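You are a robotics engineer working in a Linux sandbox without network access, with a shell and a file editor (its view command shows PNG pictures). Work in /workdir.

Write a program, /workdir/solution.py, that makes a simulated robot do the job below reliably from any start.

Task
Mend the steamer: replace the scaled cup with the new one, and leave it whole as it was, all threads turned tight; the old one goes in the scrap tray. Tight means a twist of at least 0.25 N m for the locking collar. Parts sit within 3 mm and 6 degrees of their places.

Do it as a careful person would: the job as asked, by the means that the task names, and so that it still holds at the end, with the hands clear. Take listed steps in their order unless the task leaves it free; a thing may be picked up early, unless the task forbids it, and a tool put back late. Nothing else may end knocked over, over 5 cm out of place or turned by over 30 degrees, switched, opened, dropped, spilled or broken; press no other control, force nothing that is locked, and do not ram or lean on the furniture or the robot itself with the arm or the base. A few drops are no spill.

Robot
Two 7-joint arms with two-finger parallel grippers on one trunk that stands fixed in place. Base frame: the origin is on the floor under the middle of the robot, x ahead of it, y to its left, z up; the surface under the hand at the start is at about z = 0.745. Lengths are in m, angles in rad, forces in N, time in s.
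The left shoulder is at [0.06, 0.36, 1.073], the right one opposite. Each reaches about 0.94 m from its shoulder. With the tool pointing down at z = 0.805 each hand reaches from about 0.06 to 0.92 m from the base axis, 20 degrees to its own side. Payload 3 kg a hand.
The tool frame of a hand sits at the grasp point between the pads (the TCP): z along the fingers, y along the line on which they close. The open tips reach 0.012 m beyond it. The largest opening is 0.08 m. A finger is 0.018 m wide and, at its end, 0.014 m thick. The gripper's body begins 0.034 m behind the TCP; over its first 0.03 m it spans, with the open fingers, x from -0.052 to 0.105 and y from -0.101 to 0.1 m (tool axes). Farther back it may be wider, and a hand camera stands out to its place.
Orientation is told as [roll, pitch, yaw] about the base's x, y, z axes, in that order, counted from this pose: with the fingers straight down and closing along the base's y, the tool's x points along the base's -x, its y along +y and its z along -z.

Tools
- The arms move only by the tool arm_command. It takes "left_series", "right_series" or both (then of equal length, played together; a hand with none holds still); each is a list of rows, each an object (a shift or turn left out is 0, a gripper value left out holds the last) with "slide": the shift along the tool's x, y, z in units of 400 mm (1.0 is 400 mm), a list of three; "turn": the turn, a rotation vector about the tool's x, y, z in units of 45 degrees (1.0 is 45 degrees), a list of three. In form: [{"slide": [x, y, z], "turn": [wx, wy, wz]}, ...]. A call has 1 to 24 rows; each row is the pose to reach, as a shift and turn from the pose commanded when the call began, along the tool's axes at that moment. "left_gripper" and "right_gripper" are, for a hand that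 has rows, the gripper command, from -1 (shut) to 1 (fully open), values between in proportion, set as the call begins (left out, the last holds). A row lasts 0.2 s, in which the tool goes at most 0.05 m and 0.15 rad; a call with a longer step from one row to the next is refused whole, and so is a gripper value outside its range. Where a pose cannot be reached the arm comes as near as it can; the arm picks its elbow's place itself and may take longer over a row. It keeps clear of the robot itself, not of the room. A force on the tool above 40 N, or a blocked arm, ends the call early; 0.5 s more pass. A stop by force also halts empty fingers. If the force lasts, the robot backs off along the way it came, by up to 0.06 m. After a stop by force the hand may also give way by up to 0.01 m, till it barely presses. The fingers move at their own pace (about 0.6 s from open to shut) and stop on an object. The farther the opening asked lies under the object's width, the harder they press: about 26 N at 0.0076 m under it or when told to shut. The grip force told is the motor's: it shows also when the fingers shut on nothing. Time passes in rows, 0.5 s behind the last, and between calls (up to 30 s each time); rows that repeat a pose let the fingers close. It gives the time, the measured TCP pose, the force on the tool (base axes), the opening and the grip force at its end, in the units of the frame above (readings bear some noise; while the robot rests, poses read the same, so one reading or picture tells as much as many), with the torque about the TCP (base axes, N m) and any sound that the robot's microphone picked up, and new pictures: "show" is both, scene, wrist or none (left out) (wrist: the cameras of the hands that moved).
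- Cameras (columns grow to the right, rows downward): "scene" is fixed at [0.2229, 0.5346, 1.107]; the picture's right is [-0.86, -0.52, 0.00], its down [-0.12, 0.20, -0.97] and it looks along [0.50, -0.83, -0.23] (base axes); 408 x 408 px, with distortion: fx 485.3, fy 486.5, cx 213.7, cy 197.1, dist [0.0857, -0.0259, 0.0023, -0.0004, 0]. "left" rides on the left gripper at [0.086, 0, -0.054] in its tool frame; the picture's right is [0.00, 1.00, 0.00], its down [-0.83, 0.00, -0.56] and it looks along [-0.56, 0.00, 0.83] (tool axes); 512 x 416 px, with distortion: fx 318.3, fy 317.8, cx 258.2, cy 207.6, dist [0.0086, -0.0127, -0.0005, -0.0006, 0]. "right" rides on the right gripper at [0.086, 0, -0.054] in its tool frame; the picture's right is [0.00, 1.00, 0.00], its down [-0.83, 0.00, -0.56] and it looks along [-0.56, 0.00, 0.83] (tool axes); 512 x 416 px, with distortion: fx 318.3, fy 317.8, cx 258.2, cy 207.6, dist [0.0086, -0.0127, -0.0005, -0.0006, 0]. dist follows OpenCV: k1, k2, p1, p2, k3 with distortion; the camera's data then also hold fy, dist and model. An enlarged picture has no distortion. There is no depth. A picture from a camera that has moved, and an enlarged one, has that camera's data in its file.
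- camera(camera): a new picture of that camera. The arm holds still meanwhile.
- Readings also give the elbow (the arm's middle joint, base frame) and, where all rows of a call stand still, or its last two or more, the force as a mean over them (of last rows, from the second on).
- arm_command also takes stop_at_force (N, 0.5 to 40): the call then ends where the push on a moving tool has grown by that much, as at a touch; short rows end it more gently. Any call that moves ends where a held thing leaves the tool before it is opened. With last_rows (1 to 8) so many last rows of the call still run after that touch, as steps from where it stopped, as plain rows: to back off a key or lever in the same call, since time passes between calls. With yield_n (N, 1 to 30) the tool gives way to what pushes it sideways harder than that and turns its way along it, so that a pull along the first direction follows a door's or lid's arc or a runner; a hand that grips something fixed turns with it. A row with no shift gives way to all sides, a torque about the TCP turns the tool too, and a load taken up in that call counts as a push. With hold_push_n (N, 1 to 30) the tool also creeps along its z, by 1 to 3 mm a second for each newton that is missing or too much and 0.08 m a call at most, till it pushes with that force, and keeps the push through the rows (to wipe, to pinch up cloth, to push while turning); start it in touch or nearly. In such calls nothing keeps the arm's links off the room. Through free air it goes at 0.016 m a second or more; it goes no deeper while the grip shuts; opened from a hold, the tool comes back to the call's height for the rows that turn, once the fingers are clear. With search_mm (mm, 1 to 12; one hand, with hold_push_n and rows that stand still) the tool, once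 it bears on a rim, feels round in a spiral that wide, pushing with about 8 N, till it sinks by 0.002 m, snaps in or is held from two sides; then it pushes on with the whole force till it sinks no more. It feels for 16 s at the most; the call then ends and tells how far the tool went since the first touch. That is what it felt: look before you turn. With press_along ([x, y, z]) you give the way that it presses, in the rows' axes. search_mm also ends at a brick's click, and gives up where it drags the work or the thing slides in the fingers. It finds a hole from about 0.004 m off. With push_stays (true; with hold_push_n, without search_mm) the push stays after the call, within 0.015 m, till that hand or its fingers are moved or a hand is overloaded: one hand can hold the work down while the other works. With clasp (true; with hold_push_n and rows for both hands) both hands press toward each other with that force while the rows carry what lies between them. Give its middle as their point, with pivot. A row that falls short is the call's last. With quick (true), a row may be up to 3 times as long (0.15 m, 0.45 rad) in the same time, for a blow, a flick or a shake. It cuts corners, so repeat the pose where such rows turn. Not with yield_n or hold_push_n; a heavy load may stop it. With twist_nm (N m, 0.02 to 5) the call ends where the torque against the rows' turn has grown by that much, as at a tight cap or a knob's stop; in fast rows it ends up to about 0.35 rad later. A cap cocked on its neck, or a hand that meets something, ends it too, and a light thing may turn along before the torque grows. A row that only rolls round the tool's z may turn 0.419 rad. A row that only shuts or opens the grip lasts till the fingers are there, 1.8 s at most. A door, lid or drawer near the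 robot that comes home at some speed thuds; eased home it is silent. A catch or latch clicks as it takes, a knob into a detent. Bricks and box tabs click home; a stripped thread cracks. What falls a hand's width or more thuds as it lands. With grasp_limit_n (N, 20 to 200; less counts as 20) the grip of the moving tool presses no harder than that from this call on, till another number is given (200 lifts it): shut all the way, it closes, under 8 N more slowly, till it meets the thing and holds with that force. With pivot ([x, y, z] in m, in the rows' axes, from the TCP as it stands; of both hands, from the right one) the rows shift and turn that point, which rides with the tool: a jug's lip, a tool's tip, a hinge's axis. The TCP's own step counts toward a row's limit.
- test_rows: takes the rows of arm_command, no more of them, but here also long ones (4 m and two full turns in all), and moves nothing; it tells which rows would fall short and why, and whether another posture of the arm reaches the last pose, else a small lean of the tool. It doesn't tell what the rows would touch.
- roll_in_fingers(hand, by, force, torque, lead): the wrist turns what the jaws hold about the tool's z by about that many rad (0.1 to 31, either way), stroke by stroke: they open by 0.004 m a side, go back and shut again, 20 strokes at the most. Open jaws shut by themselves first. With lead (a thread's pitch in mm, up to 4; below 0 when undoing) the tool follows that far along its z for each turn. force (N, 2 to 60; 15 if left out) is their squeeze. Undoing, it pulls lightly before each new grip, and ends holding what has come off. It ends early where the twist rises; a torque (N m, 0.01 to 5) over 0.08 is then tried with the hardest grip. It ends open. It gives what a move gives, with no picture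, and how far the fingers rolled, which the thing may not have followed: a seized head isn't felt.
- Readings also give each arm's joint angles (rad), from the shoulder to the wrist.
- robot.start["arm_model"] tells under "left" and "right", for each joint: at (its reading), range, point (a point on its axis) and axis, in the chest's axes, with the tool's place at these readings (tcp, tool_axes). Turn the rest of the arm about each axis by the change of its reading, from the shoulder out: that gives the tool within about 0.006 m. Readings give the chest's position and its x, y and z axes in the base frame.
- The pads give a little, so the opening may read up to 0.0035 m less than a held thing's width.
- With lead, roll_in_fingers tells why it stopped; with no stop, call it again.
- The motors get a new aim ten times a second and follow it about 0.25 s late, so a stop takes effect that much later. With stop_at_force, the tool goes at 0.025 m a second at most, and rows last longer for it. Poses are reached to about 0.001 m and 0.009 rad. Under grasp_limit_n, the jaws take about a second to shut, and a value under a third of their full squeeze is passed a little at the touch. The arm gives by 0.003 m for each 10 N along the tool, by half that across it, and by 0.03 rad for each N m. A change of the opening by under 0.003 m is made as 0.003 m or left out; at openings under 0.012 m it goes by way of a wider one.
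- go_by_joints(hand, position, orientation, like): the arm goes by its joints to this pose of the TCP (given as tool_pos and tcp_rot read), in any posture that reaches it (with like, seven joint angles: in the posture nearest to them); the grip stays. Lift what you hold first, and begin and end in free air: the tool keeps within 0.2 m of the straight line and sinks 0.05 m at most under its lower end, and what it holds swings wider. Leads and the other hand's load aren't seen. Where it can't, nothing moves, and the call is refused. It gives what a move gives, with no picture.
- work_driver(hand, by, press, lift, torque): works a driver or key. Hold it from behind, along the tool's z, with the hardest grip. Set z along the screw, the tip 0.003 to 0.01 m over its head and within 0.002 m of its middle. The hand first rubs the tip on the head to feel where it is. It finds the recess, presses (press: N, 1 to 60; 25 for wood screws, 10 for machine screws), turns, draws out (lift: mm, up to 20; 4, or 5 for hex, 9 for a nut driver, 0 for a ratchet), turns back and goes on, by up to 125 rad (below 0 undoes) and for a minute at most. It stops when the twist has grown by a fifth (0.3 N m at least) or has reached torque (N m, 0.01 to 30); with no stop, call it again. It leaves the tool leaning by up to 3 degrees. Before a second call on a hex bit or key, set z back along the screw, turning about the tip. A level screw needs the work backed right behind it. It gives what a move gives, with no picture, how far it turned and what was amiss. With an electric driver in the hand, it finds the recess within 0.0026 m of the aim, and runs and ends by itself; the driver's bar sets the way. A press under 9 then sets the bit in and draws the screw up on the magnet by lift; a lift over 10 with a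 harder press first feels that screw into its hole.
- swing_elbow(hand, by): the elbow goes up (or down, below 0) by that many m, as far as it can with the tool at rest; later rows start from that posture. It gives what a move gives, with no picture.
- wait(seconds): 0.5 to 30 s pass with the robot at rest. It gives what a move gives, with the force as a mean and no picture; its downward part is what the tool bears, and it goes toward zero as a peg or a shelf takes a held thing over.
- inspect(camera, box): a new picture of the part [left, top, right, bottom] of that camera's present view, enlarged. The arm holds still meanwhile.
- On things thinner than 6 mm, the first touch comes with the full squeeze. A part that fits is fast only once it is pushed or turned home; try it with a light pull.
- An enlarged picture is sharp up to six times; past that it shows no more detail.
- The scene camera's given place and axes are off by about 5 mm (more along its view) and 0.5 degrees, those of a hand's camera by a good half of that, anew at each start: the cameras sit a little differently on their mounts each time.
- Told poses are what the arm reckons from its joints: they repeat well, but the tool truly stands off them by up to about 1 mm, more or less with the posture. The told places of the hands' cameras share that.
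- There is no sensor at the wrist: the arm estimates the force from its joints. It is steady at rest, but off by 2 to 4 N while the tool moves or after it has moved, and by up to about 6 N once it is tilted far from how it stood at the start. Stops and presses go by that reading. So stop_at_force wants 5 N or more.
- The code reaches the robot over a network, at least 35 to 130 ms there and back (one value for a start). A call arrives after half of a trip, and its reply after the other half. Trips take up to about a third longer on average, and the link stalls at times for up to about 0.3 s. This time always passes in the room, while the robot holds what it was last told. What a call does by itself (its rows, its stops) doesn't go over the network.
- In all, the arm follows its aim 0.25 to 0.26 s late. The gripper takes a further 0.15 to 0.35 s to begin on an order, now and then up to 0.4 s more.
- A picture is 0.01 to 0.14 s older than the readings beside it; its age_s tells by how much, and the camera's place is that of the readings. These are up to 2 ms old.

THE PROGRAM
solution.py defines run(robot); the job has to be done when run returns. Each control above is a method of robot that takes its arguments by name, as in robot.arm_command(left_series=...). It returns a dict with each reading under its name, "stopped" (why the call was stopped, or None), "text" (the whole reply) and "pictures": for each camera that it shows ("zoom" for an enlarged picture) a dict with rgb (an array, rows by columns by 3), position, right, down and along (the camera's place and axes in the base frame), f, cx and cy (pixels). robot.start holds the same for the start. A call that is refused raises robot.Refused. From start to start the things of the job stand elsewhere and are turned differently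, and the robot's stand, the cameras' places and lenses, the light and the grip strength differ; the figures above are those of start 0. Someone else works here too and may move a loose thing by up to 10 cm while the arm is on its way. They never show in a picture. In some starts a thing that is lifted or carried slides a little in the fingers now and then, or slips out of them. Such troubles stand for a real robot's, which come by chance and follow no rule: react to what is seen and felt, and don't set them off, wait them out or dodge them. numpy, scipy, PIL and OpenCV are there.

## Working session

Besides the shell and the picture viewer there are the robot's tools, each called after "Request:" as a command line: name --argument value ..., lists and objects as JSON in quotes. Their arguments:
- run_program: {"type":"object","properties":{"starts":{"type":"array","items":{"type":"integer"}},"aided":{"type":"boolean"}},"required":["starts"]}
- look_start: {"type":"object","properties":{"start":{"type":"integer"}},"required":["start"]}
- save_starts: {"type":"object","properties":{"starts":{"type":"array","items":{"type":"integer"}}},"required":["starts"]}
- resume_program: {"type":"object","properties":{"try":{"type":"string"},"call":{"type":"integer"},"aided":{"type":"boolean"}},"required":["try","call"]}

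Start 0 reads:
t: 0.0
left_tool_pos: [0.6059, 0.1078, 1.108]
left_tcp_rot: [0.0, 0.0, -0.002]
left_force: [0.0, 0.0, 0.0]
left_torque: [0.0, 0.0, 0.0]
left_grip_width: 0.0801
left_gripper_force: 0.1
left_joint angles: [0.353, 0.138, 0.086, 1.798, -0.012, 1.206, 0.44]
left_elbow: [0.1749, 0.31, 1.3751]
right_tool_pos: [0.5357, -0.2711, 1.1287]
right_tcp_rot: [0.0, 0.0, 0.0]
right_force: [0.0, 0.0, 0.0]
right_torque: [0.0, 0.0, 0.0]
right_grip_width: 0.0801
right_gripper_force: 0.2
right_joint angles: [0.101, -0.23, 0.079, 2.176, 0.019, 1.196, 0.169]
right_elbow: [0.0669, -0.353, 1.399]
chest position: [0.0001, 0.0002, 1.0729]
chest axes: [[1.0, 0.0, 0.0], [0.0, 1.0, 0.0], [0.0, 0.0, 1.0]]
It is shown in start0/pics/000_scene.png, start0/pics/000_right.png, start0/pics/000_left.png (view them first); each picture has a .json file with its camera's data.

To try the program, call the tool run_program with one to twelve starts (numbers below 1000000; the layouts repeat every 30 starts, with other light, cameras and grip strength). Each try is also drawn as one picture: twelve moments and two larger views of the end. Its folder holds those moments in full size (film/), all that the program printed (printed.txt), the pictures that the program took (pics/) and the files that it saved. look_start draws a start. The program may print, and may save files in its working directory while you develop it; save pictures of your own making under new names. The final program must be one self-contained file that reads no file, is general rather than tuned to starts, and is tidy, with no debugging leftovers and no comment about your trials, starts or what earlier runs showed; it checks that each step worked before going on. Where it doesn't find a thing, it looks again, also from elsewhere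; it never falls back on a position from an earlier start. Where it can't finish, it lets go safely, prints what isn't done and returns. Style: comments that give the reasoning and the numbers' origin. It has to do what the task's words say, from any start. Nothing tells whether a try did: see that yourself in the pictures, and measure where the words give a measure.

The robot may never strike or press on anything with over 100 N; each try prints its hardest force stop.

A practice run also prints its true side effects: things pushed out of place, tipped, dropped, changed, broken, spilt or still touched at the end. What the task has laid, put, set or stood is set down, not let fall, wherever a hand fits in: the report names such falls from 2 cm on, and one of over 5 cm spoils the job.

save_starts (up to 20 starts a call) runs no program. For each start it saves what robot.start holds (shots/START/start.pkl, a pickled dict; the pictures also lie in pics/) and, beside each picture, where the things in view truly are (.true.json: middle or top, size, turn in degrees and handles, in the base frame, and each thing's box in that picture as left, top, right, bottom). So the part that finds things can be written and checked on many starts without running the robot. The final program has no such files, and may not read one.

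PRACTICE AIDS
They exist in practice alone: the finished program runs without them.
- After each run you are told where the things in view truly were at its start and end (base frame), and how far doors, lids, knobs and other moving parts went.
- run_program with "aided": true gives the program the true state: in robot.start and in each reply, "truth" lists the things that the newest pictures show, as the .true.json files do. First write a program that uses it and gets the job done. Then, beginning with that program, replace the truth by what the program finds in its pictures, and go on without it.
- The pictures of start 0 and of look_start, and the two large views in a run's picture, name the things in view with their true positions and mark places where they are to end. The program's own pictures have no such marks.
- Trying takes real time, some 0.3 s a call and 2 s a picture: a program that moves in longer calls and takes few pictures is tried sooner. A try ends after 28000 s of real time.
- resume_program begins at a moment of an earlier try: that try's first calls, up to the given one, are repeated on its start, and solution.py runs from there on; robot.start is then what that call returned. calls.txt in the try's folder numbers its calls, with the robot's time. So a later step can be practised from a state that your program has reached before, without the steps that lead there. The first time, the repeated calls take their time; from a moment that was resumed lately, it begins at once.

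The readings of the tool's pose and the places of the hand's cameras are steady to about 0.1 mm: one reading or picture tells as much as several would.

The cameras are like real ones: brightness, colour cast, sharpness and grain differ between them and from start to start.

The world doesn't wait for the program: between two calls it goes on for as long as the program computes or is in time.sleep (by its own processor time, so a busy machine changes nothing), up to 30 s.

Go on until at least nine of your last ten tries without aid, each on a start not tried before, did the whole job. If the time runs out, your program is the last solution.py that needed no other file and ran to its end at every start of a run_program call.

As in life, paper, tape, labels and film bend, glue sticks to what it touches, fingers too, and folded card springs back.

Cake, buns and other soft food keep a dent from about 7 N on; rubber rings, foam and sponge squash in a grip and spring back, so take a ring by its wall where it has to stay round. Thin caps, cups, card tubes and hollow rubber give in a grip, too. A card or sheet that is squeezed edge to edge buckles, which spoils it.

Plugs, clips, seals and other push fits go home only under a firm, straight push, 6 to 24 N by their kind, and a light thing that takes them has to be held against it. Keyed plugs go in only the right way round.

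```bash
cd /workdir; ls -laR . | head -50; cat start0/pics/*.json; nproc; free -g
```

```text
.:
total 16
drwxr-xr-x  4 agent agent 4096 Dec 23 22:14 .
drwxr-xr-x 22 root  root  4096 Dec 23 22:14 ..
drwxr-xr-x  2 agent agent 4096 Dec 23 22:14 pics
drwxr-xr-x  3 agent agent 4096 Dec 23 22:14 start0

./pics:
total 8
drwxr-xr-x 2 agent agent 4096 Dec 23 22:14 .
drwxr-xr-x 4 agent agent 4096 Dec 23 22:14 ..

./start0:
total 12
drwxr-xr-x 3 agent agent 4096 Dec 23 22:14 .
drwxr-xr-x 4 agent agent 4096 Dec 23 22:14 ..
drwxr-xr-x 2 agent agent 4096 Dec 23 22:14 pics

./start0/pics:
total 808
drwxr-xr-x 2 agent agent   4096 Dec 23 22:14 .
drwxr-xr-x 3 agent agent   4096 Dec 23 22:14 ..
-rw-r--r-- 1 agent agent    277 Jan  1  1970 000_left.json
-rw-r--r-- 1 agent agent 307475 Jan  1  1970 000_left.png
-rw-r--r-- 1 agent agent    276 Jan  1  1970 000_right.json
-rw-r--r-- 1 agent agent 240147 Jan  1  1970 000_right.png
-rw-r--r-- 1 agent agent    276 Jan  1  1970 000_scene.json
-rw-r--r-- 1 agent agent 250302 Jan  1  1970 000_scene.png
{"position": [0.5191, 0.1074, 1.1615], "right": [0.0025, 1.0, -0.0002], "down": [0.8264, -0.0019, 0.5631], "along": [0.5631, -0.0016, -0.8265], "f": 318.3, "cx": 258.2, "cy": 207.6, "fy": 317.8, "dist": [0.0086, -0.0127, -0.0005, -0.0006, 0], "model": "radial", "age_s": 0.041}{"position": [0.4494, -0.2721, 1.182], "right": [0.0001, 1.0, 0.0001], "down": [0.8262, -0.0001, 0.5634], "along": [0.5634, -0.0001, -0.8262], "f": 318.3, "cx": 258.2, "cy": 207.6, "fy": 317.8, "dist": [0.0086, -0.0127, -0.0005, -0.0006, 0], "model": "radial", "age_s": 0.055}{"position": [0.2229, 0.5346, 1.107], "right": [-0.8551, -0.5184, 0.0], "down": [-0.1194, 0.1969, -0.9731], "along": [0.5045, -0.8321, -0.2303], "f": 485.3, "cx": 213.7, "cy": 197.1, "fy": 486.5, "dist": [0.0857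, -0.0259, 0.0023, -0.0004, 0], "model": "radial", "age_s": 0.05}2
               total        used        free      shared  buff/cache   available
Mem:               3           0           3           0           0           3
Swap:              0           0           0
```

View /workdir/start0/pics/000_scene.png

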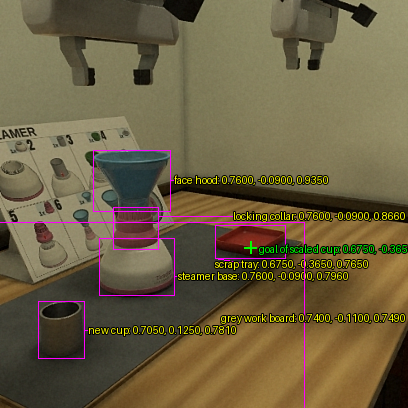

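View /workdir/start0/pics/000_right.png

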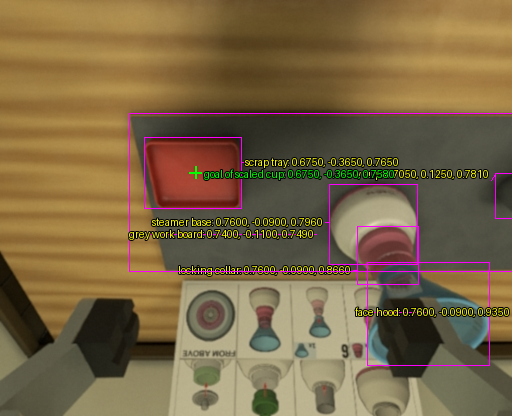

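View /workdir/start0/pics/000_left.png

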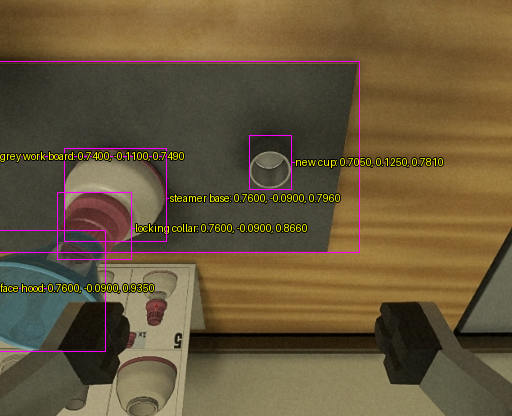

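Request:
save_starts --starts '[0,1,2,3,4,5,6,7,8,9,10,11,12,13,14,15,16,17,18,19]'

```text
shots/0: start.pkl, pics/000_scene.true.json, pics/000_right.true.json, pics/000_left.true.json
shots/1: start.pkl, pics/000_scene.true.json, pics/000_right.true.json, pics/000_left.true.json
shots/2: start.pkl, pics/000_scene.true.json, pics/000_right.true.json, pics/000_left.true.json
shots/3: start.pkl, pics/000_scene.true.json, pics/000_right.true.json, pics/000_left.true.json
shots/4: start.pkl, pics/000_scene.true.json, pics/000_right.true.json, pics/000_left.true.json
shots/5: start.pkl, pics/000_scene.true.json, pics/000_right.true.json, pics/000_left.true.json
shots/6: start.pkl, pics/000_scene.true.json, pics/000_right.true.json, pics/000_left.true.json
shots/7: start.pkl, pics/000_scene.true.json, pics/000_right.true.json, pics/000_left.true.json
shots/8: start.pkl, pics/000_scene.true.json, pics/000_right.true.json, pics/000_left.true.json
shots/9: start.pkl, pics/000_scene.true.json, pics/000_right.true.json, pics/000_left.true.json
shots/10: start.pkl, pics/000_scene.true.json, pics/000_right.true.json, pics/000_left.true.json
shots/11: start.pkl, pics/000_scene.true.json, pics/000_right.true.json, pics/000_left.true.json
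shots/12: start.pkl, pics/000_scene.true.json, pics/000_right.true.json, pics/000_left.true.json
shots/13: start.pkl, pics/000_scene.true.json, pics/000_right.true.json, pics/000_left.true.json
shots/14: start.pkl, pics/000_scene.true.json, pics/000_right.true.json, pics/000_left.true.json
shots/15: start.pkl, pics/000_scene.true.json, pics/000_right.true.json, pics/000_left.true.json
shots/16: start.pkl, pics/000_scene.true.json, pics/000_right.true.json, pics/000_left.true.json
shots/17: start.pkl, pics/000_scene.true.json, pics/000_right.true.json, pics/000_left.true.json
shots/18: start.pkl, pics/000_scene.true.json, pics/000_right.true.json, pics/000_left.true.json
shots/19: start.pkl, pics/000_scene.true.json, pics/000_right.true.json, pics/000_left.true.json
```

Request:
look_start --start 1

```text
t: 0.0
left_tool_pos: [0.6151, 0.196, 1.1425]
left_tcp_rot: [-0.002, 0.0, 0.004]
left_force: [0.0, 0.0, 0.0]
left_torque: [0.0, 0.0, 0.0]
left_grip_width: 0.0801
left_gripper_force: 0.0
left_joint angles: [0.199, 0.054, 0.091, 1.815, -0.003, 1.271, 0.293]
left_elbow: [0.156, 0.3329, 1.384]
right_tool_pos: [0.5779, -0.3849, 1.175]
right_tcp_rot: [0.0, 0.002, 0.002]
right_force: [0.0, 0.0, 0.0]
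right_torque: [0.0, 0.0, 0.0]
right_grip_width: 0.0801
right_gripper_force: 0.0
right_joint angles: [-0.035, -0.138, -0.012, 1.958, -0.002, 1.323, -0.047]
right_elbow: [0.0991, -0.3619, 1.3968]
chest position: [0.0001, 0.0001, 1.0732]
chest axes: [[1.0, 0.0004, 0.0], [-0.0004, 1.0, 0.0], [0.0, 0.0, 1.0]]
pictures: runs/002_start1/pics/000_scene.png, runs/002_start1/pics/000_right.png, runs/002_start1/pics/000_left.png
```

```bash
cd /workdir; ls -R shots/0 runs; cat shots/0/pics/*.true.json; python3 -c "
import pickle
d=pickle.load(open('shots/0/start.pkl','rb'))
for k,v in d.items():
    if k!='pictures': print(k,repr(v))
for k,v in d['pictures'].items(): print(k,{a:(b if a!='rgb' else b.shape) for a,b in v.items()})
"
```

```text
runs:
002_start1

runs/002_start1:
pics

runs/002_start1/pics:
000_left.json
000_left.png
000_right.json
000_right.png
000_scene.json
000_scene.png

shots/0:
pics
start.pkl

shots/0/pics:
000_left.json
000_left.png
000_left.true.json
000_right.json
000_right.png
000_right.true.json
000_scene.json
000_scene.png
000_scene.true.json
{"time_s": 0.0, "things": [{"name": "new cup", "centre": [0.705, 0.125, 0.781], "size": [0.052, 0.052, 0.054], "yaw": 137.0, "tilt": 0, "foot_top_z": [0.754, 0.808], "box": [249, 135, 291, 189]}, {"name": "locking collar", "centre": [0.76, -0.09, 0.866], "size": [0.074, 0.074, 0.073], "yaw": -90.0, "tilt": 0, "foot_top_z": [0.829, 0.902], "box": [57, 192, 131, 259]}, {"name": "face hood", "centre": [0.76, -0.09, 0.935], "size": [0.124, 0.124, 0.089], "yaw": -90.0, "tilt": 0, "foot_top_z": [0.89, 0.979], "box": [-4, 230, 105, 351]}, {"name": "scrap", "top": [0.675, -0.365, 0.758], "size": [0.124, 0.104], "yaw": -90.0}, {"name": "scrap tray", "centre": [0.675, -0.365, 0.765], "size": [0.13, 0.11, 0.022], "yaw": -90.0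, "tilt": 0, "foot_top_z": [0.754, 0.776]}, {"name": "steamer base", "centre": [0.76, -0.09, 0.796], "size": [0.128, 0.128, 0.085], "yaw": -90.0, "tilt": 0, "foot_top_z": [0.754, 0.839], "box": [64, 148, 166, 241]}, {"name": "grey work board", "centre": [0.74, -0.11, 0.749], "size": [0.68, 0.3, 0.009], "yaw": -90.0, "tilt": 0, "foot_top_z": [0.745, 0.754], "box": [-4, 61, 359, 252]}]}{"time_s": 0.0, "things": [{"name": "new cup", "centre": [0.705, 0.125, 0.781], "size": [0.052, 0.052, 0.054], "yaw": 137.0, "tilt": 0, "foot_top_z": [0.754, 0.808], "box": [495, 173, 519, 218]}, {"name": "locking collar", "centre": [0.76, -0.09, 0.866], "size": [0.074, 0.074, 0.073], "yaw": -90.0, "tilt": 0, "foot_top_z": [0.829, 0.902], "box": [357, 226, 418, 284]}, {"name": "face hood", "centre": [0.76, -0.09, 0.935], "size": [0.124, 0.124, 0.089], "yaw": -90.0, "tilt": 0, "foot_top_z": [0.89, 0.979], "box": [367, 262, 489, 365]}, {"name": "scrap", "top": [0.675, -0.365, 0.758], "size": [0.124, 0.104], "yaw": -90.0}, {"name": "scrap tray", "centre": [0.675, -0.365, 0.765], "size": [0.13, 0.11, 0.022], "yaw": -90.0, "tilt": 0, "foot_top_z": [0.754, 0.776], "box": [144, 137, 241, 208]}, {"name": "steamer base", "centre": [0.76, -0.09, 0.796], "size": [0.128, 0.128, 0.085], "yaw": -90.0, "tilt": 0, "foot_top_z": [0.754, 0.839], "box": [329, 184, 417, 264]}, {"name": "grey work board", "centre": [0.74, -0.11, 0.749], "size": [0.68, 0.3, 0.009], "yaw": -90.0, "tilt": 0, "foot_top_z": [0.745, 0.754], "box": [129, 113, 519, 271]}]}{"time_s": 0.0, "things": [{"name": "new cup", "centre": [0.705, 0.125, 0.781], "size": [0.052, 0.052, 0.054], "yaw": 137.0, "tilt": 0, "foot_top_z": [0.754, 0.808], "box": [38, 301, 84, 358]}, {"name": "locking collar", "centre": [0.76, -0.09, 0.866], "size": [0.074,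 0.074, 0.073], "yaw": -90.0, "tilt": 0, "foot_top_z": [0.829, 0.902], "box": [113, 207, 158, 249]}, {"name": "face hood", "centre": [0.76, -0.09, 0.935], "size": [0.124, 0.124, 0.089], "yaw": -90.0, "tilt": 0, "foot_top_z": [0.89, 0.979], "box": [93, 150, 170, 211]}, {"name": "scrap", "top": [0.675, -0.365, 0.758], "size": [0.124, 0.104], "yaw": -90.0}, {"name": "scrap tray", "centre": [0.675, -0.365, 0.765], "size": [0.13, 0.11, 0.022], "yaw": -90.0, "tilt": 0, "foot_top_z": [0.754, 0.776], "box": [215, 225, 285, 258]}, {"name": "steamer base", "centre": [0.76, -0.09, 0.796], "size": [0.128, 0.128, 0.085], "yaw": -90.0, "tilt": 0, "foot_top_z": [0.754, 0.839], "box": [99, 238, 174, 295]}, {"name": "grey work board", "centre": [0.74, -0.11, 0.749], "size": [0.68, 0.3, 0.009], "yaw": -90.0, "tilt": 0, "foot_top_z": [0.745, 0.754], "box": [-3, 222, 304, 415]}]}stopped None
text 't: 0.0\nleft_tool_pos: [0.6059, 0.1078, 1.108]\nleft_tcp_rot: [0.0, 0.0, -0.002]\nleft_force: [0.0, 0.0, 0.0]\nleft_torque: [0.0, 0.0, 0.0]\nleft_grip_width: 0.0801\nleft_gripper_force: 0.1\nleft_joint angles: [0.353, 0.138, 0.086, 1.798, -0.012, 1.206, 0.44]\nleft_elbow: [0.1749, 0.31, 1.3751]\nright_tool_pos: [0.5357, -0.2711, 1.1287]\nright_tcp_rot: [0.0, 0.0, 0.0]\nright_force: [0.0, 0.0, 0.0]\nright_torque: [0.0, 0.0, 0.0]\nright_grip_width: 0.0801\nright_gripper_force: 0.2\nright_joint angles: [0.101, -0.23, 0.079, 2.176, 0.019, 1.196, 0.169]\nright_elbow: [0.0669, -0.353, 1.399]\nchest position: [0.0001, 0.0002, 1.0729]\nchest axes: [[1.0, 0.0, 0.0], [0.0, 1.0, 0.0], [0.0, 0.0, 1.0]]'
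t 0.0
left_tool_pos [0.6059, 0.1078, 1.108]
left_tcp_rot [0.0, 0.0, -0.002]
left_force [0.0, 0.0, 0.0]
left_torque [0.0, 0.0, 0.0]
left_grip_width 0.0801
left_gripper_force 0.1
left_joint angles [0.353, 0.138, 0.086, 1.798, -0.012, 1.206, 0.44]
left_elbow [0.1749, 0.31, 1.3751]
right_tool_pos [0.5357, -0.2711, 1.1287]
right_tcp_rot [0.0, 0.0, 0.0]
right_force [0.0, 0.0, 0.0]
right_torque [0.0, 0.0, 0.0]
right_grip_width 0.0801
right_gripper_force 0.2
right_joint angles [0.101, -0.23, 0.079, 2.176, 0.019, 1.196, 0.169]
right_elbow [0.0669, -0.353, 1.399]
chest position [0.0001, 0.0002, 1.0729]
chest axes [[1.0, 0.0, 0.0], [0.0, 1.0, 0.0], [0.0, 0.0, 1.0]]
arm_model {'left': {'at': [0.35221, 0.13788, 0.0857, 1.79804, -0.01292, 1.20637, 0.43965], 'range': [[-2.86234, 2.86234], [-1.72788, 1.72788], [-2.86234, 2.86234], [0.10472, 3.03687], [-2.86234, 2.86234], [-0.57596, 3.12414], [-3.64774, 2.07694]], 'point': [[0.06, 0.36, 0.0], [0.06, 0.36, 0.0], [0.1008, 0.345, 0.313], [0.1748, 0.3103, 0.3017], [0.5261, 0.1454, 0.2419], [0.5261, 0.1454, 0.2419], [0.6057, 0.1078, 0.1349]], 'axis': [[0.0, 0.0, -1.0], [0.3449, 0.9386, 0.0], [-0.129, 0.0474, -0.9905], [0.4232, 0.906, -0.0118], [-0.8447, 0.3992, 0.3565], [0.4274, 0.9041, 0.0003], [0.0, -0.0004, 1.0]], 'slides': [False, False, False, False, False, False, False], 'tcp': [0.6057, 0.1078, 0.0349], 'tool_axes': [[-1.0, 0.002, 0.0], [0.002, 1.0, 0.0004], [0.0, 0.0004, -1.0]]}, 'right': {'at': [0.10053, -0.23073, 0.07767, 2.1759, 0.01937, 1.1952, 0.16895], 'range': [[-2.86234, 2.86234], [-1.72788, 1.72788], [-2.86234, 2.86234], [0.10472, 3.03687], [-2.86234, 2.86234], [-0.57596, 3.12414], [-3.64774, 2.07694]], 'point': [[0.06, -0.36, 0.0], [0.06, -0.36, 0.0], [-0.0119, -0.3673, 0.3076], [0.0671, -0.3528, 0.3264], [0.4489, -0.286, 0.2625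], [0.4489, -0.286, 0.2625], [0.5357, -0.2712, 0.1556]], 'axis': [[0.0, 0.0, 1.0], [-0.1004, 0.995, 0.0], [-0.2275, -0.0229, 0.9735], [-0.1752, 0.9844, -0.0177], [0.9172, 0.1567, -0.3663], [-0.1683, 0.9857, 0.0003], [0.0005, 0.0004, -1.0]], 'slides': [False, False, False, False, False, False, False], 'tcp': [0.5357, -0.2712, 0.0556], 'tool_axes': [[-1.0, -0.0001, -0.0005], [-0.0001, 1.0, 0.0004], [0.0005, 0.0004, -1.0]]}}
scene {'position': array([0.2229, 0.5346, 1.107 ]), 'right': array([-0.8551, -0.5184,  0.    ]), 'down': array([-0.1194,  0.1969, -0.9731]), 'along': array([ 0.5045, -0.8321, -0.2303]), 'f': 485.3, 'cx': 213.7, 'cy': 197.1, 'fy': 486.5, 'dist': array([ 0.0857, -0.0259,  0.0023, -0.0004,  0.    ]), 'model': 'radial', 'age_s': 0.05, 'rgb': (408, 408, 3)}
right {'position': array([ 0.4494, -0.2721,  1.182 ]), 'right': array([1.e-04, 1.e+00, 1.e-04]), 'down': array([ 8.262e-01, -1.000e-04,  5.634e-01]), 'along': array([ 5.634e-01, -1.000e-04, -8.262e-01]), 'f': 318.3, 'cx': 258.2, 'cy': 207.6, 'fy': 317.8, 'dist': array([ 0.0086, -0.0127, -0.0005, -0.0006,  0.    ]), 'model': 'radial', 'age_s': 0.055, 'rgb': (416, 512, 3)}
left {'position': array([0.5191, 0.1074, 1.1615]), 'right': array([ 2.5e-03,  1.0e+00, -2.0e-04]), 'down': array([ 0.8264, -0.0019,  0.5631]), 'along': array([ 0.5631, -0.0016, -0.8265]), 'f': 318.3, 'cx': 258.2, 'cy': 207.6, 'fy': 317.8, 'dist': array([ 0.0086, -0.0127, -0.0005, -0.0006,  0.    ]), 'model': 'radial', 'age_s': 0.041, 'rgb': (416, 512, 3)}
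```

View /workdir/runs/002_start1/pics/000_scene.png

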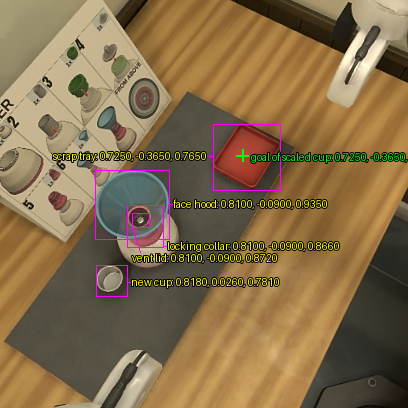

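Request:
save_starts --starts '[20,21,22,23,24,25,26,27,28,29]'

```text
shots/20: start.pkl, pics/000_scene.true.json, pics/000_right.true.json, pics/000_left.true.json
shots/21: start.pkl, pics/000_scene.true.json, pics/000_right.true.json, pics/000_left.true.json
shots/22: start.pkl, pics/000_scene.true.json, pics/000_right.true.json, pics/000_left.true.json
shots/23: start.pkl, pics/000_scene.true.json, pics/000_right.true.json, pics/000_left.true.json
shots/24: start.pkl, pics/000_scene.true.json, pics/000_right.true.json, pics/000_left.true.json
shots/25: start.pkl, pics/000_scene.true.json, pics/000_right.true.json, pics/000_left.true.json
shots/26: start.pkl, pics/000_scene.true.json, pics/000_right.true.json, pics/000_left.true.json
shots/27: start.pkl, pics/000_scene.true.json, pics/000_right.true.json, pics/000_left.true.json
shots/28: start.pkl, pics/000_scene.true.json, pics/000_right.true.json, pics/000_left.true.json
shots/29: start.pkl, pics/000_scene.true.json, pics/000_right.true.json, pics/000_left.true.json
```

```bash
cd /workdir; mkdir -p dev; cat > dev/summ.py <<'E'
import pickle,json,glob,numpy as np,cv2
for s in range(30):
    d=pickle.load(open(f'shots/{s}/start.pkl','rb'))
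    T={}
    for f in glob.glob(f'shots/{s}/pics/*.true.json'):
        for t in json.load(open(f))['things']: T[t['name']]=t
    print('---',s,'L',d['left_tool_pos'],'R',d['right_tool_pos'],'scene',d['pictures']['scene']['position'], d['pictures']['scene']['rgb'].shape, d['pictures']['left']['f'],d['chest position'])
    for n,t in sorted(T.items()):
        if n=='scrap':continue
        print('   ',n,t.get('centre'),t['size'],t['yaw'],t.get('foot_top_z'))
for cam in ['scene','left','right']:
  for k in range(2):
    ims=[]
    for s in range(k*15,k*15+15):
        d=pickle.load(open(f'shots/{s}/start.pkl','rb'))
        im=cv2.resize(d['pictures'][cam]['rgb'][:,:,::-1],(400,400 if cam=='scene' else 325))
        cv2.putText(im,str(s),(5,25),0,0.8,(0,255,255),2); ims.append(im)
    cv2.imwrite(f'dev/{cam}{k}.png',np.vstack([np.hstack(ims[i*5:i*5+5]) for i in range(3)]))
E
python3 dev/summ.py
```

```text
--- 0 L [0.6059, 0.1078, 1.108] R [0.5357, -0.2711, 1.1287] scene [0.2229 0.5346 1.107 ] (408, 408, 3) 318.3 [0.0001, 0.0002, 1.0729]
    face hood [0.76, -0.09, 0.935] [0.124, 0.124, 0.089] -90.0 [0.89, 0.979]
    grey work board [0.74, -0.11, 0.749] [0.68, 0.3, 0.009] -90.0 [0.745, 0.754]
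    locking collar [0.76, -0.09, 0.866] [0.074, 0.074, 0.073] -90.0 [0.829, 0.902]
    new cup [0.705, 0.125, 0.781] [0.052, 0.052, 0.054] 137.0 [0.754, 0.808]
    scrap tray [0.675, -0.365, 0.765] [0.13, 0.11, 0.022] -90.0 [0.754, 0.776]
    steamer base [0.76, -0.09, 0.796] [0.128, 0.128, 0.085] -90.0 [0.754, 0.839]
--- 1 L [0.6151, 0.196, 1.1425] R [0.5779, -0.3849, 1.175] scene [0.5391 0.0819 1.7502] (408, 408, 3) 318.3 [0.0001, 0.0001, 1.0732]
    face hood [0.81, -0.09, 0.935] [0.124, 0.124, 0.089] -90.0 [0.89, 0.979]
    locking collar [0.81, -0.09, 0.866] [0.074, 0.074, 0.073] -90.0 [0.829, 0.902]
    new cup [0.818, 0.026, 0.781] [0.052, 0.052, 0.054] 142.0 [0.754, 0.808]
    scrap tray [0.725, -0.365, 0.765] [0.13, 0.11, 0.022] -90.0 [0.754, 0.776]
    vent lid [0.81, -0.09, 0.872] [0.05, 0.05, 0.027] -90.0 [0.859, 0.886]
--- 2 L [0.4862, 0.2458, 1.1494] R [0.539, -0.1724, 1.1238] scene [0.4023 0.0839 1.7015] (408, 408, 3) 318.3 [0.0, -0.0, 1.073]
    face hood [0.76, 0.11, 0.935] [0.124, 0.124, 0.089] -90.0 [0.89, 0.979]
    locking collar [0.76, 0.11, 0.866] [0.074, 0.074, 0.073] -90.0 [0.829, 0.902]
    new cup [0.689, 0.251, 0.781] [0.052, 0.052, 0.054] 165.0 [0.754, 0.808]
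    scrap tray [0.675, -0.165, 0.765] [0.13, 0.11, 0.022] -90.0 [0.754, 0.776]
    vent lid [0.76, 0.11, 0.872] [0.05, 0.05, 0.027] -90.0 [0.859, 0.886]
--- 3 L [0.4093, 0.5925, 1.1591] R [0.6004, -0.3453, 1.2104] scene [0.2476 0.1038 1.9401] (408, 408, 3) 318.3 [0.0, -0.0001, 1.0731]
    face hood [0.66, -0.09, 0.935] [0.124, 0.124, 0.089] -90.0 [0.89, 0.979]
    herb cup [0.39, 0.77, 0.774] [0.036, 0.036, 0.058] -90.0 [0.745, 0.803]
    lifting handle [0.39, 0.852, 0.781] [0.028, 0.028, 0.067] -90.0 [0.747, 0.814]
    locking collar [0.66, -0.09, 0.866] [0.074, 0.074, 0.073] -90.0 [0.829, 0.902]
    new cup [0.714, 0.036, 0.781] [0.052, 0.052, 0.054] 124.0 [0.754, 0.808]
    vent lid [0.66, -0.09, 0.872] [0.05, 0.05, 0.027] -90.0 [0.859, 0.886]
--- 4 L [0.6459, 0.1896, 1.1773] R [0.6075, -0.2515, 1.1938] scene [ 0.4508 -0.0466  1.7861] (408, 408, 3) 318.3 [-0.0001, -0.0, 1.0731]
    face hood [0.71, -0.04, 0.935] [0.124, 0.124, 0.089] -90.0 [0.89, 0.979]
    locking collar [0.71, -0.04, 0.866] [0.074, 0.074, 0.073] -90.0 [0.829, 0.902]
    new cup [0.702, 0.187, 0.781] [0.052, 0.052, 0.054] -80.0 [0.754, 0.808]
    scrap tray [0.625, -0.315, 0.765] [0.13, 0.11, 0.022] -90.0 [0.754, 0.776]
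    vent lid [0.71, -0.04, 0.872] [0.05, 0.05, 0.027] -90.0 [0.859, 0.886]
--- 5 L [0.4845, 0.195, 1.1074] R [0.5793, -0.3501, 1.1912] scene [ 0.4332 -0.0862  1.797 ] (408, 408, 3) 318.3 [0.0, 0.0, 1.0729]
    face hood [0.71, -0.04, 0.935] [0.124, 0.124, 0.089] -90.0 [0.89, 0.979]
    locking collar [0.71, -0.04, 0.866] [0.074, 0.074, 0.073] -90.0 [0.829, 0.902]
    new cup [0.695, 0.196, 0.781] [0.052, 0.052, 0.054] -55.0 [0.754, 0.808]
    scrap tray [0.625, -0.315, 0.765] [0.13, 0.11, 0.022] -90.0 [0.754, 0.776]
    vent lid [0.71, -0.04, 0.872] [0.05, 0.05, 0.027] -90.0 [0.859, 0.886]
--- 6 L [0.4629, 0.306, 1.2039] R [0.5385, -0.1076, 1.1438] scene [0.3721 0.3744 2.1083] (408, 408, 3) 318.3 [0.0, -0.0001, 1.073]
    face hood [0.81, 0.11, 0.935] [0.124, 0.124, 0.089] -90.0 [0.89, 0.979]
    locking collar [0.81, 0.11, 0.866] [0.074, 0.074, 0.073] -90.0 [0.829, 0.902]
    new cup [0.85, 0.25, 0.781] [0.052, 0.052, 0.054] -178.0 [0.754, 0.808]
    scrap tray [0.725, -0.165, 0.765] [0.13, 0.11, 0.022] -90.0 [0.754, 0.776]
    vent lid [0.81, 0.11, 0.872] [0.05, 0.05, 0.027] -90.0 [0.859, 0.886]
--- 7 L [0.5757, 0.3739, 1.1658] R [0.588, -0.1541, 1.1055] scene [0.4791 0.1499 1.7614] (408, 408, 3) 318.3 [0.0, 0.0002, 1.0729]
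    face hood [0.76, 0.11, 0.935] [0.124, 0.124, 0.089] -90.0 [0.89, 0.979]
    locking collar [0.76, 0.11, 0.866] [0.074, 0.074, 0.073] -90.0 [0.829, 0.902]
    new cup [0.676, 0.255, 0.781] [0.052, 0.052, 0.054] 97.0 [0.754, 0.808]
    scrap tray [0.675, -0.165, 0.765] [0.13, 0.11, 0.022] -90.0 [0.754, 0.776]
    steamer base [0.76, 0.11, 0.796] [0.128, 0.128, 0.085] -90.0 [0.754, 0.839]
    vent lid [0.76, 0.11, 0.872] [0.05, 0.05, 0.027] -90.0 [0.859, 0.886]
--- 8 L [0.4732, 0.3383, 1.1713] R [0.6219, -0.2037, 1.1902] scene [0.2171 0.8297 1.2251] (408, 408, 3) 318.3 [-0.0002, -0.0, 1.0728]
    face hood [0.66, 0.11, 0.935] [0.124, 0.124, 0.089] -90.0 [0.89, 0.979]
    locking collar [0.66, 0.11, 0.866] [0.074, 0.074, 0.073] -90.0 [0.829, 0.902]
    new cup [0.596, 0.345, 0.781] [0.052, 0.052, 0.054] 152.0 [0.754, 0.808]
    scrap tray [0.575, -0.165, 0.765] [0.13, 0.11, 0.022] -90.0 [0.754, 0.776]
--- 9 L [0.6268, 0.2776, 1.1903] R [0.6232, -0.2504, 1.1247] scene [0.3179 0.0172 1.7489] (408, 408, 3) 318.3 [0.0001, -0.0001, 1.073]
    face hood [0.71, 0.01, 0.935] [0.124, 0.124, 0.089] -90.0 [0.89, 0.979]
    locking collar [0.71, 0.01, 0.866] [0.074, 0.074, 0.073] -90.0 [0.829, 0.902]
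    new cup [0.714, 0.179, 0.781] [0.052, 0.052, 0.054] 0.0 [0.754, 0.808]
    scrap tray [0.625, -0.265, 0.765] [0.13, 0.11, 0.022] -90.0 [0.754, 0.776]
    steamer base [0.71, 0.01, 0.796] [0.128, 0.128, 0.085] -90.0 [0.754, 0.839]
    vent lid [0.71, 0.01, 0.872] [0.05, 0.05, 0.027] -90.0 [0.859, 0.886]
--- 10 L [0.5083, 0.2473, 1.1678] R [0.5278, -0.1059, 1.1639] scene [0.4577 0.1261 1.7257] (408, 408, 3) 318.3 [-0.0001, 0.0, 1.0731]
    face hood [0.71, 0.11, 0.935] [0.124, 0.124, 0.089] -90.0 [0.89, 0.979]
    locking collar [0.71, 0.11, 0.866] [0.074, 0.074, 0.073] -90.0 [0.829, 0.902]
    new cup [0.673, 0.229, 0.781] [0.052, 0.052, 0.054] 90.0 [0.754, 0.808]
    scrap tray [0.625, -0.165, 0.765] [0.13, 0.11, 0.022] -90.0 [0.754, 0.776]
    vent lid [0.71, 0.11, 0.872] [0.05, 0.05, 0.027] -90.0 [0.859, 0.886]
--- 11 L [0.5705, 0.3595, 1.1135] R [0.5728, -0.2358, 1.1391] scene [0.337  0.1851 1.7268] (408, 408, 3) 318.3 [-0.0, 0.0, 1.0731]
    face hood [0.71, 0.06, 0.935] [0.124, 0.124, 0.089] -90.0 [0.89, 0.979]
    locking collar [0.71, 0.06, 0.866] [0.074, 0.074, 0.073] -90.0 [0.829, 0.902]
    new cup [0.745, 0.211, 0.781] [0.052, 0.052, 0.054] 142.0 [0.754, 0.808]
    scrap tray [0.625, -0.215, 0.765] [0.13, 0.11, 0.022] -90.0 [0.754, 0.776]
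    vent lid [0.71, 0.06, 0.872] [0.05, 0.05, 0.027] -90.0 [0.859, 0.886]
--- 12 L [0.5208, 0.2895, 1.1117] R [0.638, -0.2055, 1.1434] scene [0.4005 0.0692 1.7535] (408, 408, 3) 318.3 [0.0001, -0.0001, 1.073]
    face hood [0.66, 0.01, 0.935] [0.124, 0.124, 0.089] -90.0 [0.89, 0.979]
    grey work board [0.64, -0.01, 0.749] [0.68, 0.3, 0.009] -90.0 [0.745, 0.754]
    leaflet [0.915, -0.09, 0.878] [0.42, 0.193, 0.265] -89.0 [0.745, 1.01]
    locking collar [0.66, 0.01, 0.866] [0.074, 0.074, 0.073] -90.0 [0.829, 0.902]
    new cup [0.635, 0.272, 0.781] [0.052, 0.052, 0.054] -37.0 [0.754, 0.808]
    scrap tray [0.575, -0.265, 0.765] [0.13, 0.11, 0.022] -90.0 [0.754, 0.776]
    steamer base [0.66, 0.01, 0.796] [0.128, 0.128, 0.085] -90.0 [0.754, 0.839]
    vent lid [0.66, 0.01, 0.872] [0.05, 0.05, 0.027] -90.0 [0.859, 0.886]
--- 13 L [0.5183, 0.315, 1.1525] R [0.6295, -0.2073, 1.1236] scene [0.447  0.1283 1.7615] (408, 408, 3) 318.3 [0.0001, -0.0, 1.0727]
    face hood [0.76, 0.11, 0.935] [0.124, 0.124, 0.089] -90.0 [0.89, 0.979]
    locking collar [0.76, 0.11, 0.866] [0.074, 0.074, 0.073] -90.0 [0.829, 0.902]
    new cup [0.676, 0.385, 0.781] [0.052, 0.052, 0.054] -158.0 [0.754, 0.808]
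    scrap tray [0.675, -0.165, 0.765] [0.13, 0.11, 0.022] -90.0 [0.754, 0.776]
    vent lid [0.76, 0.11, 0.872] [0.05, 0.05, 0.027] -90.0 [0.859, 0.886]
--- 14 L [0.6114, 0.2108, 1.1137] R [0.5953, -0.2387, 1.1522] scene [0.4215 0.056  1.7123] (408, 408, 3) 318.3 [-0.0002, 0.0002, 1.0728]
    face hood [0.71, 0.01, 0.935] [0.124, 0.124, 0.089] -90.0 [0.89, 0.979]
    grey work board [0.69, -0.01, 0.749] [0.68, 0.3, 0.009] -90.0 [0.745, 0.754]
    locking collar [0.71, 0.01, 0.866] [0.074, 0.074, 0.073] -90.0 [0.829, 0.902]
    new cup [0.684, 0.137, 0.781] [0.052, 0.052, 0.054] 39.0 [0.754, 0.808]
    scrap tray [0.625, -0.265, 0.765] [0.13, 0.11, 0.022] -90.0 [0.754, 0.776]
    steamer base [0.71, 0.01, 0.796] [0.128, 0.128, 0.085] -90.0 [0.754, 0.839]
    vent lid [0.71, 0.01, 0.872] [0.05, 0.05, 0.027] -90.0 [0.859, 0.886]
--- 15 L [0.662, 0.1936, 1.1599] R [0.5302, -0.2549, 1.1771] scene [ 0.468  -0.035   1.7839] (408, 408, 3) 318.3 [0.0001, 0.0001, 1.0729]
    face hood [0.76, -0.09, 0.935] [0.124, 0.124, 0.089] -90.0 [0.89, 0.979]
    locking collar [0.76, -0.09, 0.866] [0.074, 0.074, 0.073] -90.0 [0.829, 0.902]
    new cup [0.684, 0.191, 0.781] [0.052, 0.052, 0.054] -165.0 [0.754, 0.808]
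    vent lid [0.76, -0.09, 0.872] [0.05, 0.05, 0.027] -90.0 [0.859, 0.886]
--- 16 L [0.5613, 0.284, 1.1063] R [0.5078, -0.1696, 1.124] scene [ 0.2573 -0.2498  2.0488] (408, 408, 3) 318.3 [0.0, 0.0001, 1.073]
    face hood [0.66, 0.01, 0.935] [0.124, 0.124, 0.089] -90.0 [0.89, 0.979]
    grey work board [0.64, -0.01, 0.749] [0.68, 0.3, 0.009] -90.0 [0.745, 0.754]
    locking collar [0.66, 0.01, 0.866] [0.074, 0.074, 0.073] -90.0 [0.829, 0.902]
    new cup [0.623, 0.246, 0.781] [0.052, 0.052, 0.054] 95.0 [0.754, 0.808]
    scrap tray [0.575, -0.265, 0.765] [0.13, 0.11, 0.022] -90.0 [0.754, 0.776]
    steamer base [0.66, 0.01, 0.796] [0.128, 0.128, 0.085] -90.0 [0.754, 0.839]
    vent lid [0.66, 0.01, 0.872] [0.05, 0.05, 0.027] -90.0 [0.859, 0.886]
--- 17 L [0.5581, 0.232, 1.1909] R [0.6298, -0.2426, 1.1154] scene [ 0.4976 -0.0368  1.7728] (408, 408, 3) 318.3 [0.0, 0.0001, 1.0732]
    face hood [0.76, 0.01, 0.935] [0.124, 0.124, 0.089] -90.0 [0.89, 0.979]
    grey work board [0.74, -0.01, 0.749] [0.68, 0.3, 0.009] -90.0 [0.745, 0.754]
    locking collar [0.76, 0.01, 0.866] [0.074, 0.074, 0.073] -90.0 [0.829, 0.902]
    new cup [0.71, 0.187, 0.781] [0.052, 0.052, 0.054] -36.0 [0.754, 0.808]
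    scrap tray [0.675, -0.265, 0.765] [0.13, 0.11, 0.022] -90.0 [0.754, 0.776]
    steamer base [0.76, 0.01, 0.796] [0.128, 0.128, 0.085] -90.0 [0.754, 0.839]
    vent lid [0.76, 0.01, 0.872] [0.05, 0.05, 0.027] -90.0 [0.859, 0.886]
--- 18 L [0.5939, 0.286, 1.139] R [0.5643, -0.3065, 1.1858] scene [0.4536 0.0902 1.7719] (408, 408, 3) 318.3 [0.0, -0.0, 1.0729]
    face hood [0.71, 0.01, 0.935] [0.124, 0.124, 0.089] -90.0 [0.89, 0.979]
    locking collar [0.71, 0.01, 0.866] [0.074, 0.074, 0.073] -90.0 [0.829, 0.902]
    new cup [0.639, 0.153, 0.781] [0.052, 0.052, 0.054] 46.0 [0.754, 0.808]
    scrap tray [0.625, -0.265, 0.765] [0.13, 0.11, 0.022] -90.0 [0.754, 0.776]
    vent lid [0.71, 0.01, 0.872] [0.05, 0.05, 0.027] -90.0 [0.859, 0.886]
--- 19 L [0.5772, 0.2195, 1.1911] R [0.5486, -0.2775, 1.1062] scene [ 0.4878 -0.1527  1.7775] (408, 408, 3) 318.3 [-0.0001, -0.0001, 1.0731]
    face hood [0.76, -0.04, 0.935] [0.124, 0.124, 0.089] -90.0 [0.89, 0.979]
    locking collar [0.76, -0.04, 0.866] [0.074, 0.074, 0.073] -90.0 [0.829, 0.902]
    new cup [0.769, 0.101, 0.781] [0.052, 0.052, 0.054] 58.0 [0.754, 0.808]
    scrap tray [0.675, -0.315, 0.765] [0.13, 0.11, 0.022] -90.0 [0.754, 0.776]
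    vent lid [0.76, -0.04, 0.872] [0.05, 0.05, 0.027] -90.0 [0.859, 0.886]
--- 20 L [0.5959, 0.1622, 1.1968] R [0.4579, -0.2604, 1.1501] scene [ 0.4622 -0.1404  1.7798] (408, 408, 3) 318.3 [-0.0001, 0.0001, 1.073]
    face hood [0.71, -0.09, 0.935] [0.124, 0.124, 0.089] -90.0 [0.89, 0.979]
    locking collar [0.71, -0.09, 0.866] [0.074, 0.074, 0.073] -90.0 [0.829, 0.902]
    new cup [0.694, 0.054, 0.781] [0.052, 0.052, 0.054] -50.0 [0.754, 0.808]
    scrap tray [0.625, -0.365, 0.765] [0.13, 0.11, 0.022] -90.0 [0.754, 0.776]
    vent lid [0.71, -0.09, 0.872] [0.05, 0.05, 0.027] -90.0 [0.859, 0.886]
--- 21 L [0.6279, 0.1631, 1.1692] R [0.4868, -0.2071, 1.1263] scene [ 0.4953 -0.3381  1.7294] (408, 408, 3) 318.3 [0.0, 0.0, 1.0731]
    face hood [0.76, -0.04, 0.935] [0.124, 0.124, 0.089] -90.0 [0.89, 0.979]
    locking collar [0.76, -0.04, 0.866] [0.074, 0.074, 0.073] -90.0 [0.829, 0.902]
    new cup [0.762, 0.203, 0.781] [0.052, 0.052, 0.054] 108.0 [0.754, 0.808]
    scrap tray [0.675, -0.315, 0.765] [0.13, 0.11, 0.022] -90.0 [0.754, 0.776]
    vent lid [0.76, -0.04, 0.872] [0.05, 0.05, 0.027] -90.0 [0.859, 0.886]
--- 22 L [0.57, 0.2216, 1.1874] R [0.5106, -0.3067, 1.1846] scene [0.3299 0.0818 1.7611] (408, 408, 3) 318.3 [-0.0001, 0.0001, 1.0729]
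    face hood [0.66, -0.04, 0.935] [0.124, 0.124, 0.089] -90.0 [0.89, 0.979]
    locking collar [0.66, -0.04, 0.866] [0.074, 0.074, 0.073] -90.0 [0.829, 0.902]
    new cup [0.643, 0.072, 0.781] [0.052, 0.052, 0.054] 79.0 [0.754, 0.808]
    scrap tray [0.575, -0.315, 0.765] [0.13, 0.11, 0.022] -90.0 [0.754, 0.776]
    vent lid [0.66, -0.04, 0.872] [0.05, 0.05, 0.027] -90.0 [0.859, 0.886]
--- 23 L [0.5122, 0.1633, 1.1178] R [0.539, -0.2383, 1.163] scene [0.1665 0.4806 1.1938] (408, 408, 3) 318.3 [-0.0, 0.0, 1.0729]
    face hood [0.76, -0.04, 0.935] [0.124, 0.124, 0.089] -90.0 [0.89, 0.979]
    locking collar [0.76, -0.04, 0.866] [0.074, 0.074, 0.073] -90.0 [0.829, 0.902]
    new cup [0.678, 0.101, 0.781] [0.052, 0.052, 0.054] 180.0 [0.754, 0.808]
    scrap tray [0.675, -0.315, 0.765] [0.13, 0.11, 0.022] -90.0 [0.754, 0.776]
--- 24 L [0.5914, 0.2411, 1.1256] R [0.6365, -0.2814, 1.1167] scene [ 0.266  -0.2913  2.0169] (408, 408, 3) 318.3 [-0.0001, -0.0001, 1.0731]
    face hood [0.71, 0.06, 0.935] [0.124, 0.124, 0.089] -90.0 [0.89, 0.979]
    grey work board [0.69, 0.04, 0.749] [0.68, 0.3, 0.009] -90.0 [0.745, 0.754]
    locking collar [0.71, 0.06, 0.866] [0.074, 0.074, 0.073] -90.0 [0.829, 0.902]
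    new cup [0.705, 0.267, 0.781] [0.052, 0.052, 0.054] 4.0 [0.754, 0.808]
    scrap tray [0.625, -0.215, 0.765] [0.13, 0.11, 0.022] -90.0 [0.754, 0.776]
    steamer base [0.71, 0.06, 0.796] [0.128, 0.128, 0.085] -90.0 [0.754, 0.839]
    vent lid [0.71, 0.06, 0.872] [0.05, 0.05, 0.027] -90.0 [0.859, 0.886]
--- 25 L [0.6185, 0.1435, 1.1354] R [0.5811, -0.3375, 1.1387] scene [0.3309 0.0121 1.7024] (408, 408, 3) 318.3 [-0.0002, 0.0, 1.0729]
    face hood [0.66, -0.04, 0.935] [0.124, 0.124, 0.089] -90.0 [0.89, 0.979]
    grey work board [0.64, -0.06, 0.749] [0.68, 0.3, 0.009] -90.0 [0.745, 0.754]
    locking collar [0.66, -0.04, 0.866] [0.074, 0.074, 0.073] -90.0 [0.829, 0.902]
    new cup [0.705, 0.086, 0.781] [0.052, 0.052, 0.054] -19.0 [0.754, 0.808]
    scrap tray [0.575, -0.315, 0.765] [0.13, 0.11, 0.022] -90.0 [0.754, 0.776]
    steamer base [0.66, -0.04, 0.796] [0.128, 0.128, 0.085] -90.0 [0.754, 0.839]
    vent lid [0.66, -0.04, 0.872] [0.05, 0.05, 0.027] -90.0 [0.859, 0.886]
--- 26 L [0.5882, 0.1469, 1.1736] R [0.5002, -0.3159, 1.1649] scene [ 0.4435 -0.1926  1.7692] (408, 408, 3) 318.3 [0.0001, -0.0001, 1.073]
    face hood [0.76, -0.09, 0.935] [0.124, 0.124, 0.089] -90.0 [0.89, 0.979]
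    locking collar [0.76, -0.09, 0.866] [0.074, 0.074, 0.073] -90.0 [0.829, 0.902]
    new cup [0.67, 0.194, 0.781] [0.052, 0.052, 0.054] -165.0 [0.754, 0.808]
    scrap tray [0.675, -0.365, 0.765] [0.13, 0.11, 0.022] -90.0 [0.754, 0.776]
    vent lid [0.76, -0.09, 0.872] [0.05, 0.05, 0.027] -90.0 [0.859, 0.886]
--- 27 L [0.4742, 0.217, 1.1386] R [0.5947, -0.3116, 1.1711] scene [ 0.2885 -0.079   1.7405] (408, 408, 3) 318.3 [-0.0001, 0.0002, 1.073]
    face hood [0.71, 0.01, 0.935] [0.124, 0.124, 0.089] -90.0 [0.89, 0.979]
    locking collar [0.71, 0.01, 0.866] [0.074, 0.074, 0.073] -90.0 [0.829, 0.902]
    new cup [0.733, 0.219, 0.781] [0.052, 0.052, 0.054] 152.0 [0.754, 0.808]
    scrap tray [0.625, -0.265, 0.765] [0.13, 0.11, 0.022] -90.0 [0.754, 0.776]
    vent lid [0.71, 0.01, 0.872] [0.05, 0.05, 0.027] -90.0 [0.859, 0.886]
--- 28 L [0.5278, 0.1308, 1.1089] R [0.4466, -0.2533, 1.1316] scene [ 0.5228 -0.3077  1.7368] (408, 408, 3) 318.3 [-0.0, 0.0002, 1.0728]
    face hood [0.76, -0.04, 0.935] [0.124, 0.124, 0.089] -90.0 [0.89, 0.979]
    locking collar [0.76, -0.04, 0.866] [0.074, 0.074, 0.073] -90.0 [0.829, 0.902]
    new cup [0.731, 0.185, 0.781] [0.052, 0.052, 0.054] 57.0 [0.754, 0.808]
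    scrap tray [0.675, -0.315, 0.765] [0.13, 0.11, 0.022] -90.0 [0.754, 0.776]
    steamer base [0.76, -0.04, 0.796] [0.128, 0.128, 0.085] -90.0 [0.754, 0.839]
    vent lid [0.76, -0.04, 0.872] [0.05, 0.05, 0.027] -90.0 [0.859, 0.886]
--- 29 L [0.5909, 0.2285, 1.1646] R [0.6041, -0.2037, 1.1396] scene [0.3872 0.0287 1.7274] (408, 408, 3) 318.3 [-0.0001, 0.0, 1.073]
    face hood [0.76, 0.01, 0.935] [0.124, 0.124, 0.089] -90.0 [0.89, 0.979]
    locking collar [0.76, 0.01, 0.866] [0.074, 0.074, 0.073] -90.0 [0.829, 0.902]
    new cup [0.718, 0.217, 0.781] [0.052, 0.052, 0.054] 38.0 [0.754, 0.808]
    scrap tray [0.675, -0.265, 0.765] [0.13, 0.11, 0.022] -90.0 [0.754, 0.776]
    steamer base [0.76, 0.01, 0.796] [0.128, 0.128, 0.085] -90.0 [0.754, 0.839]
    vent lid [0.76, 0.01, 0.872] [0.05, 0.05, 0.027] -90.0 [0.859, 0.886]
```

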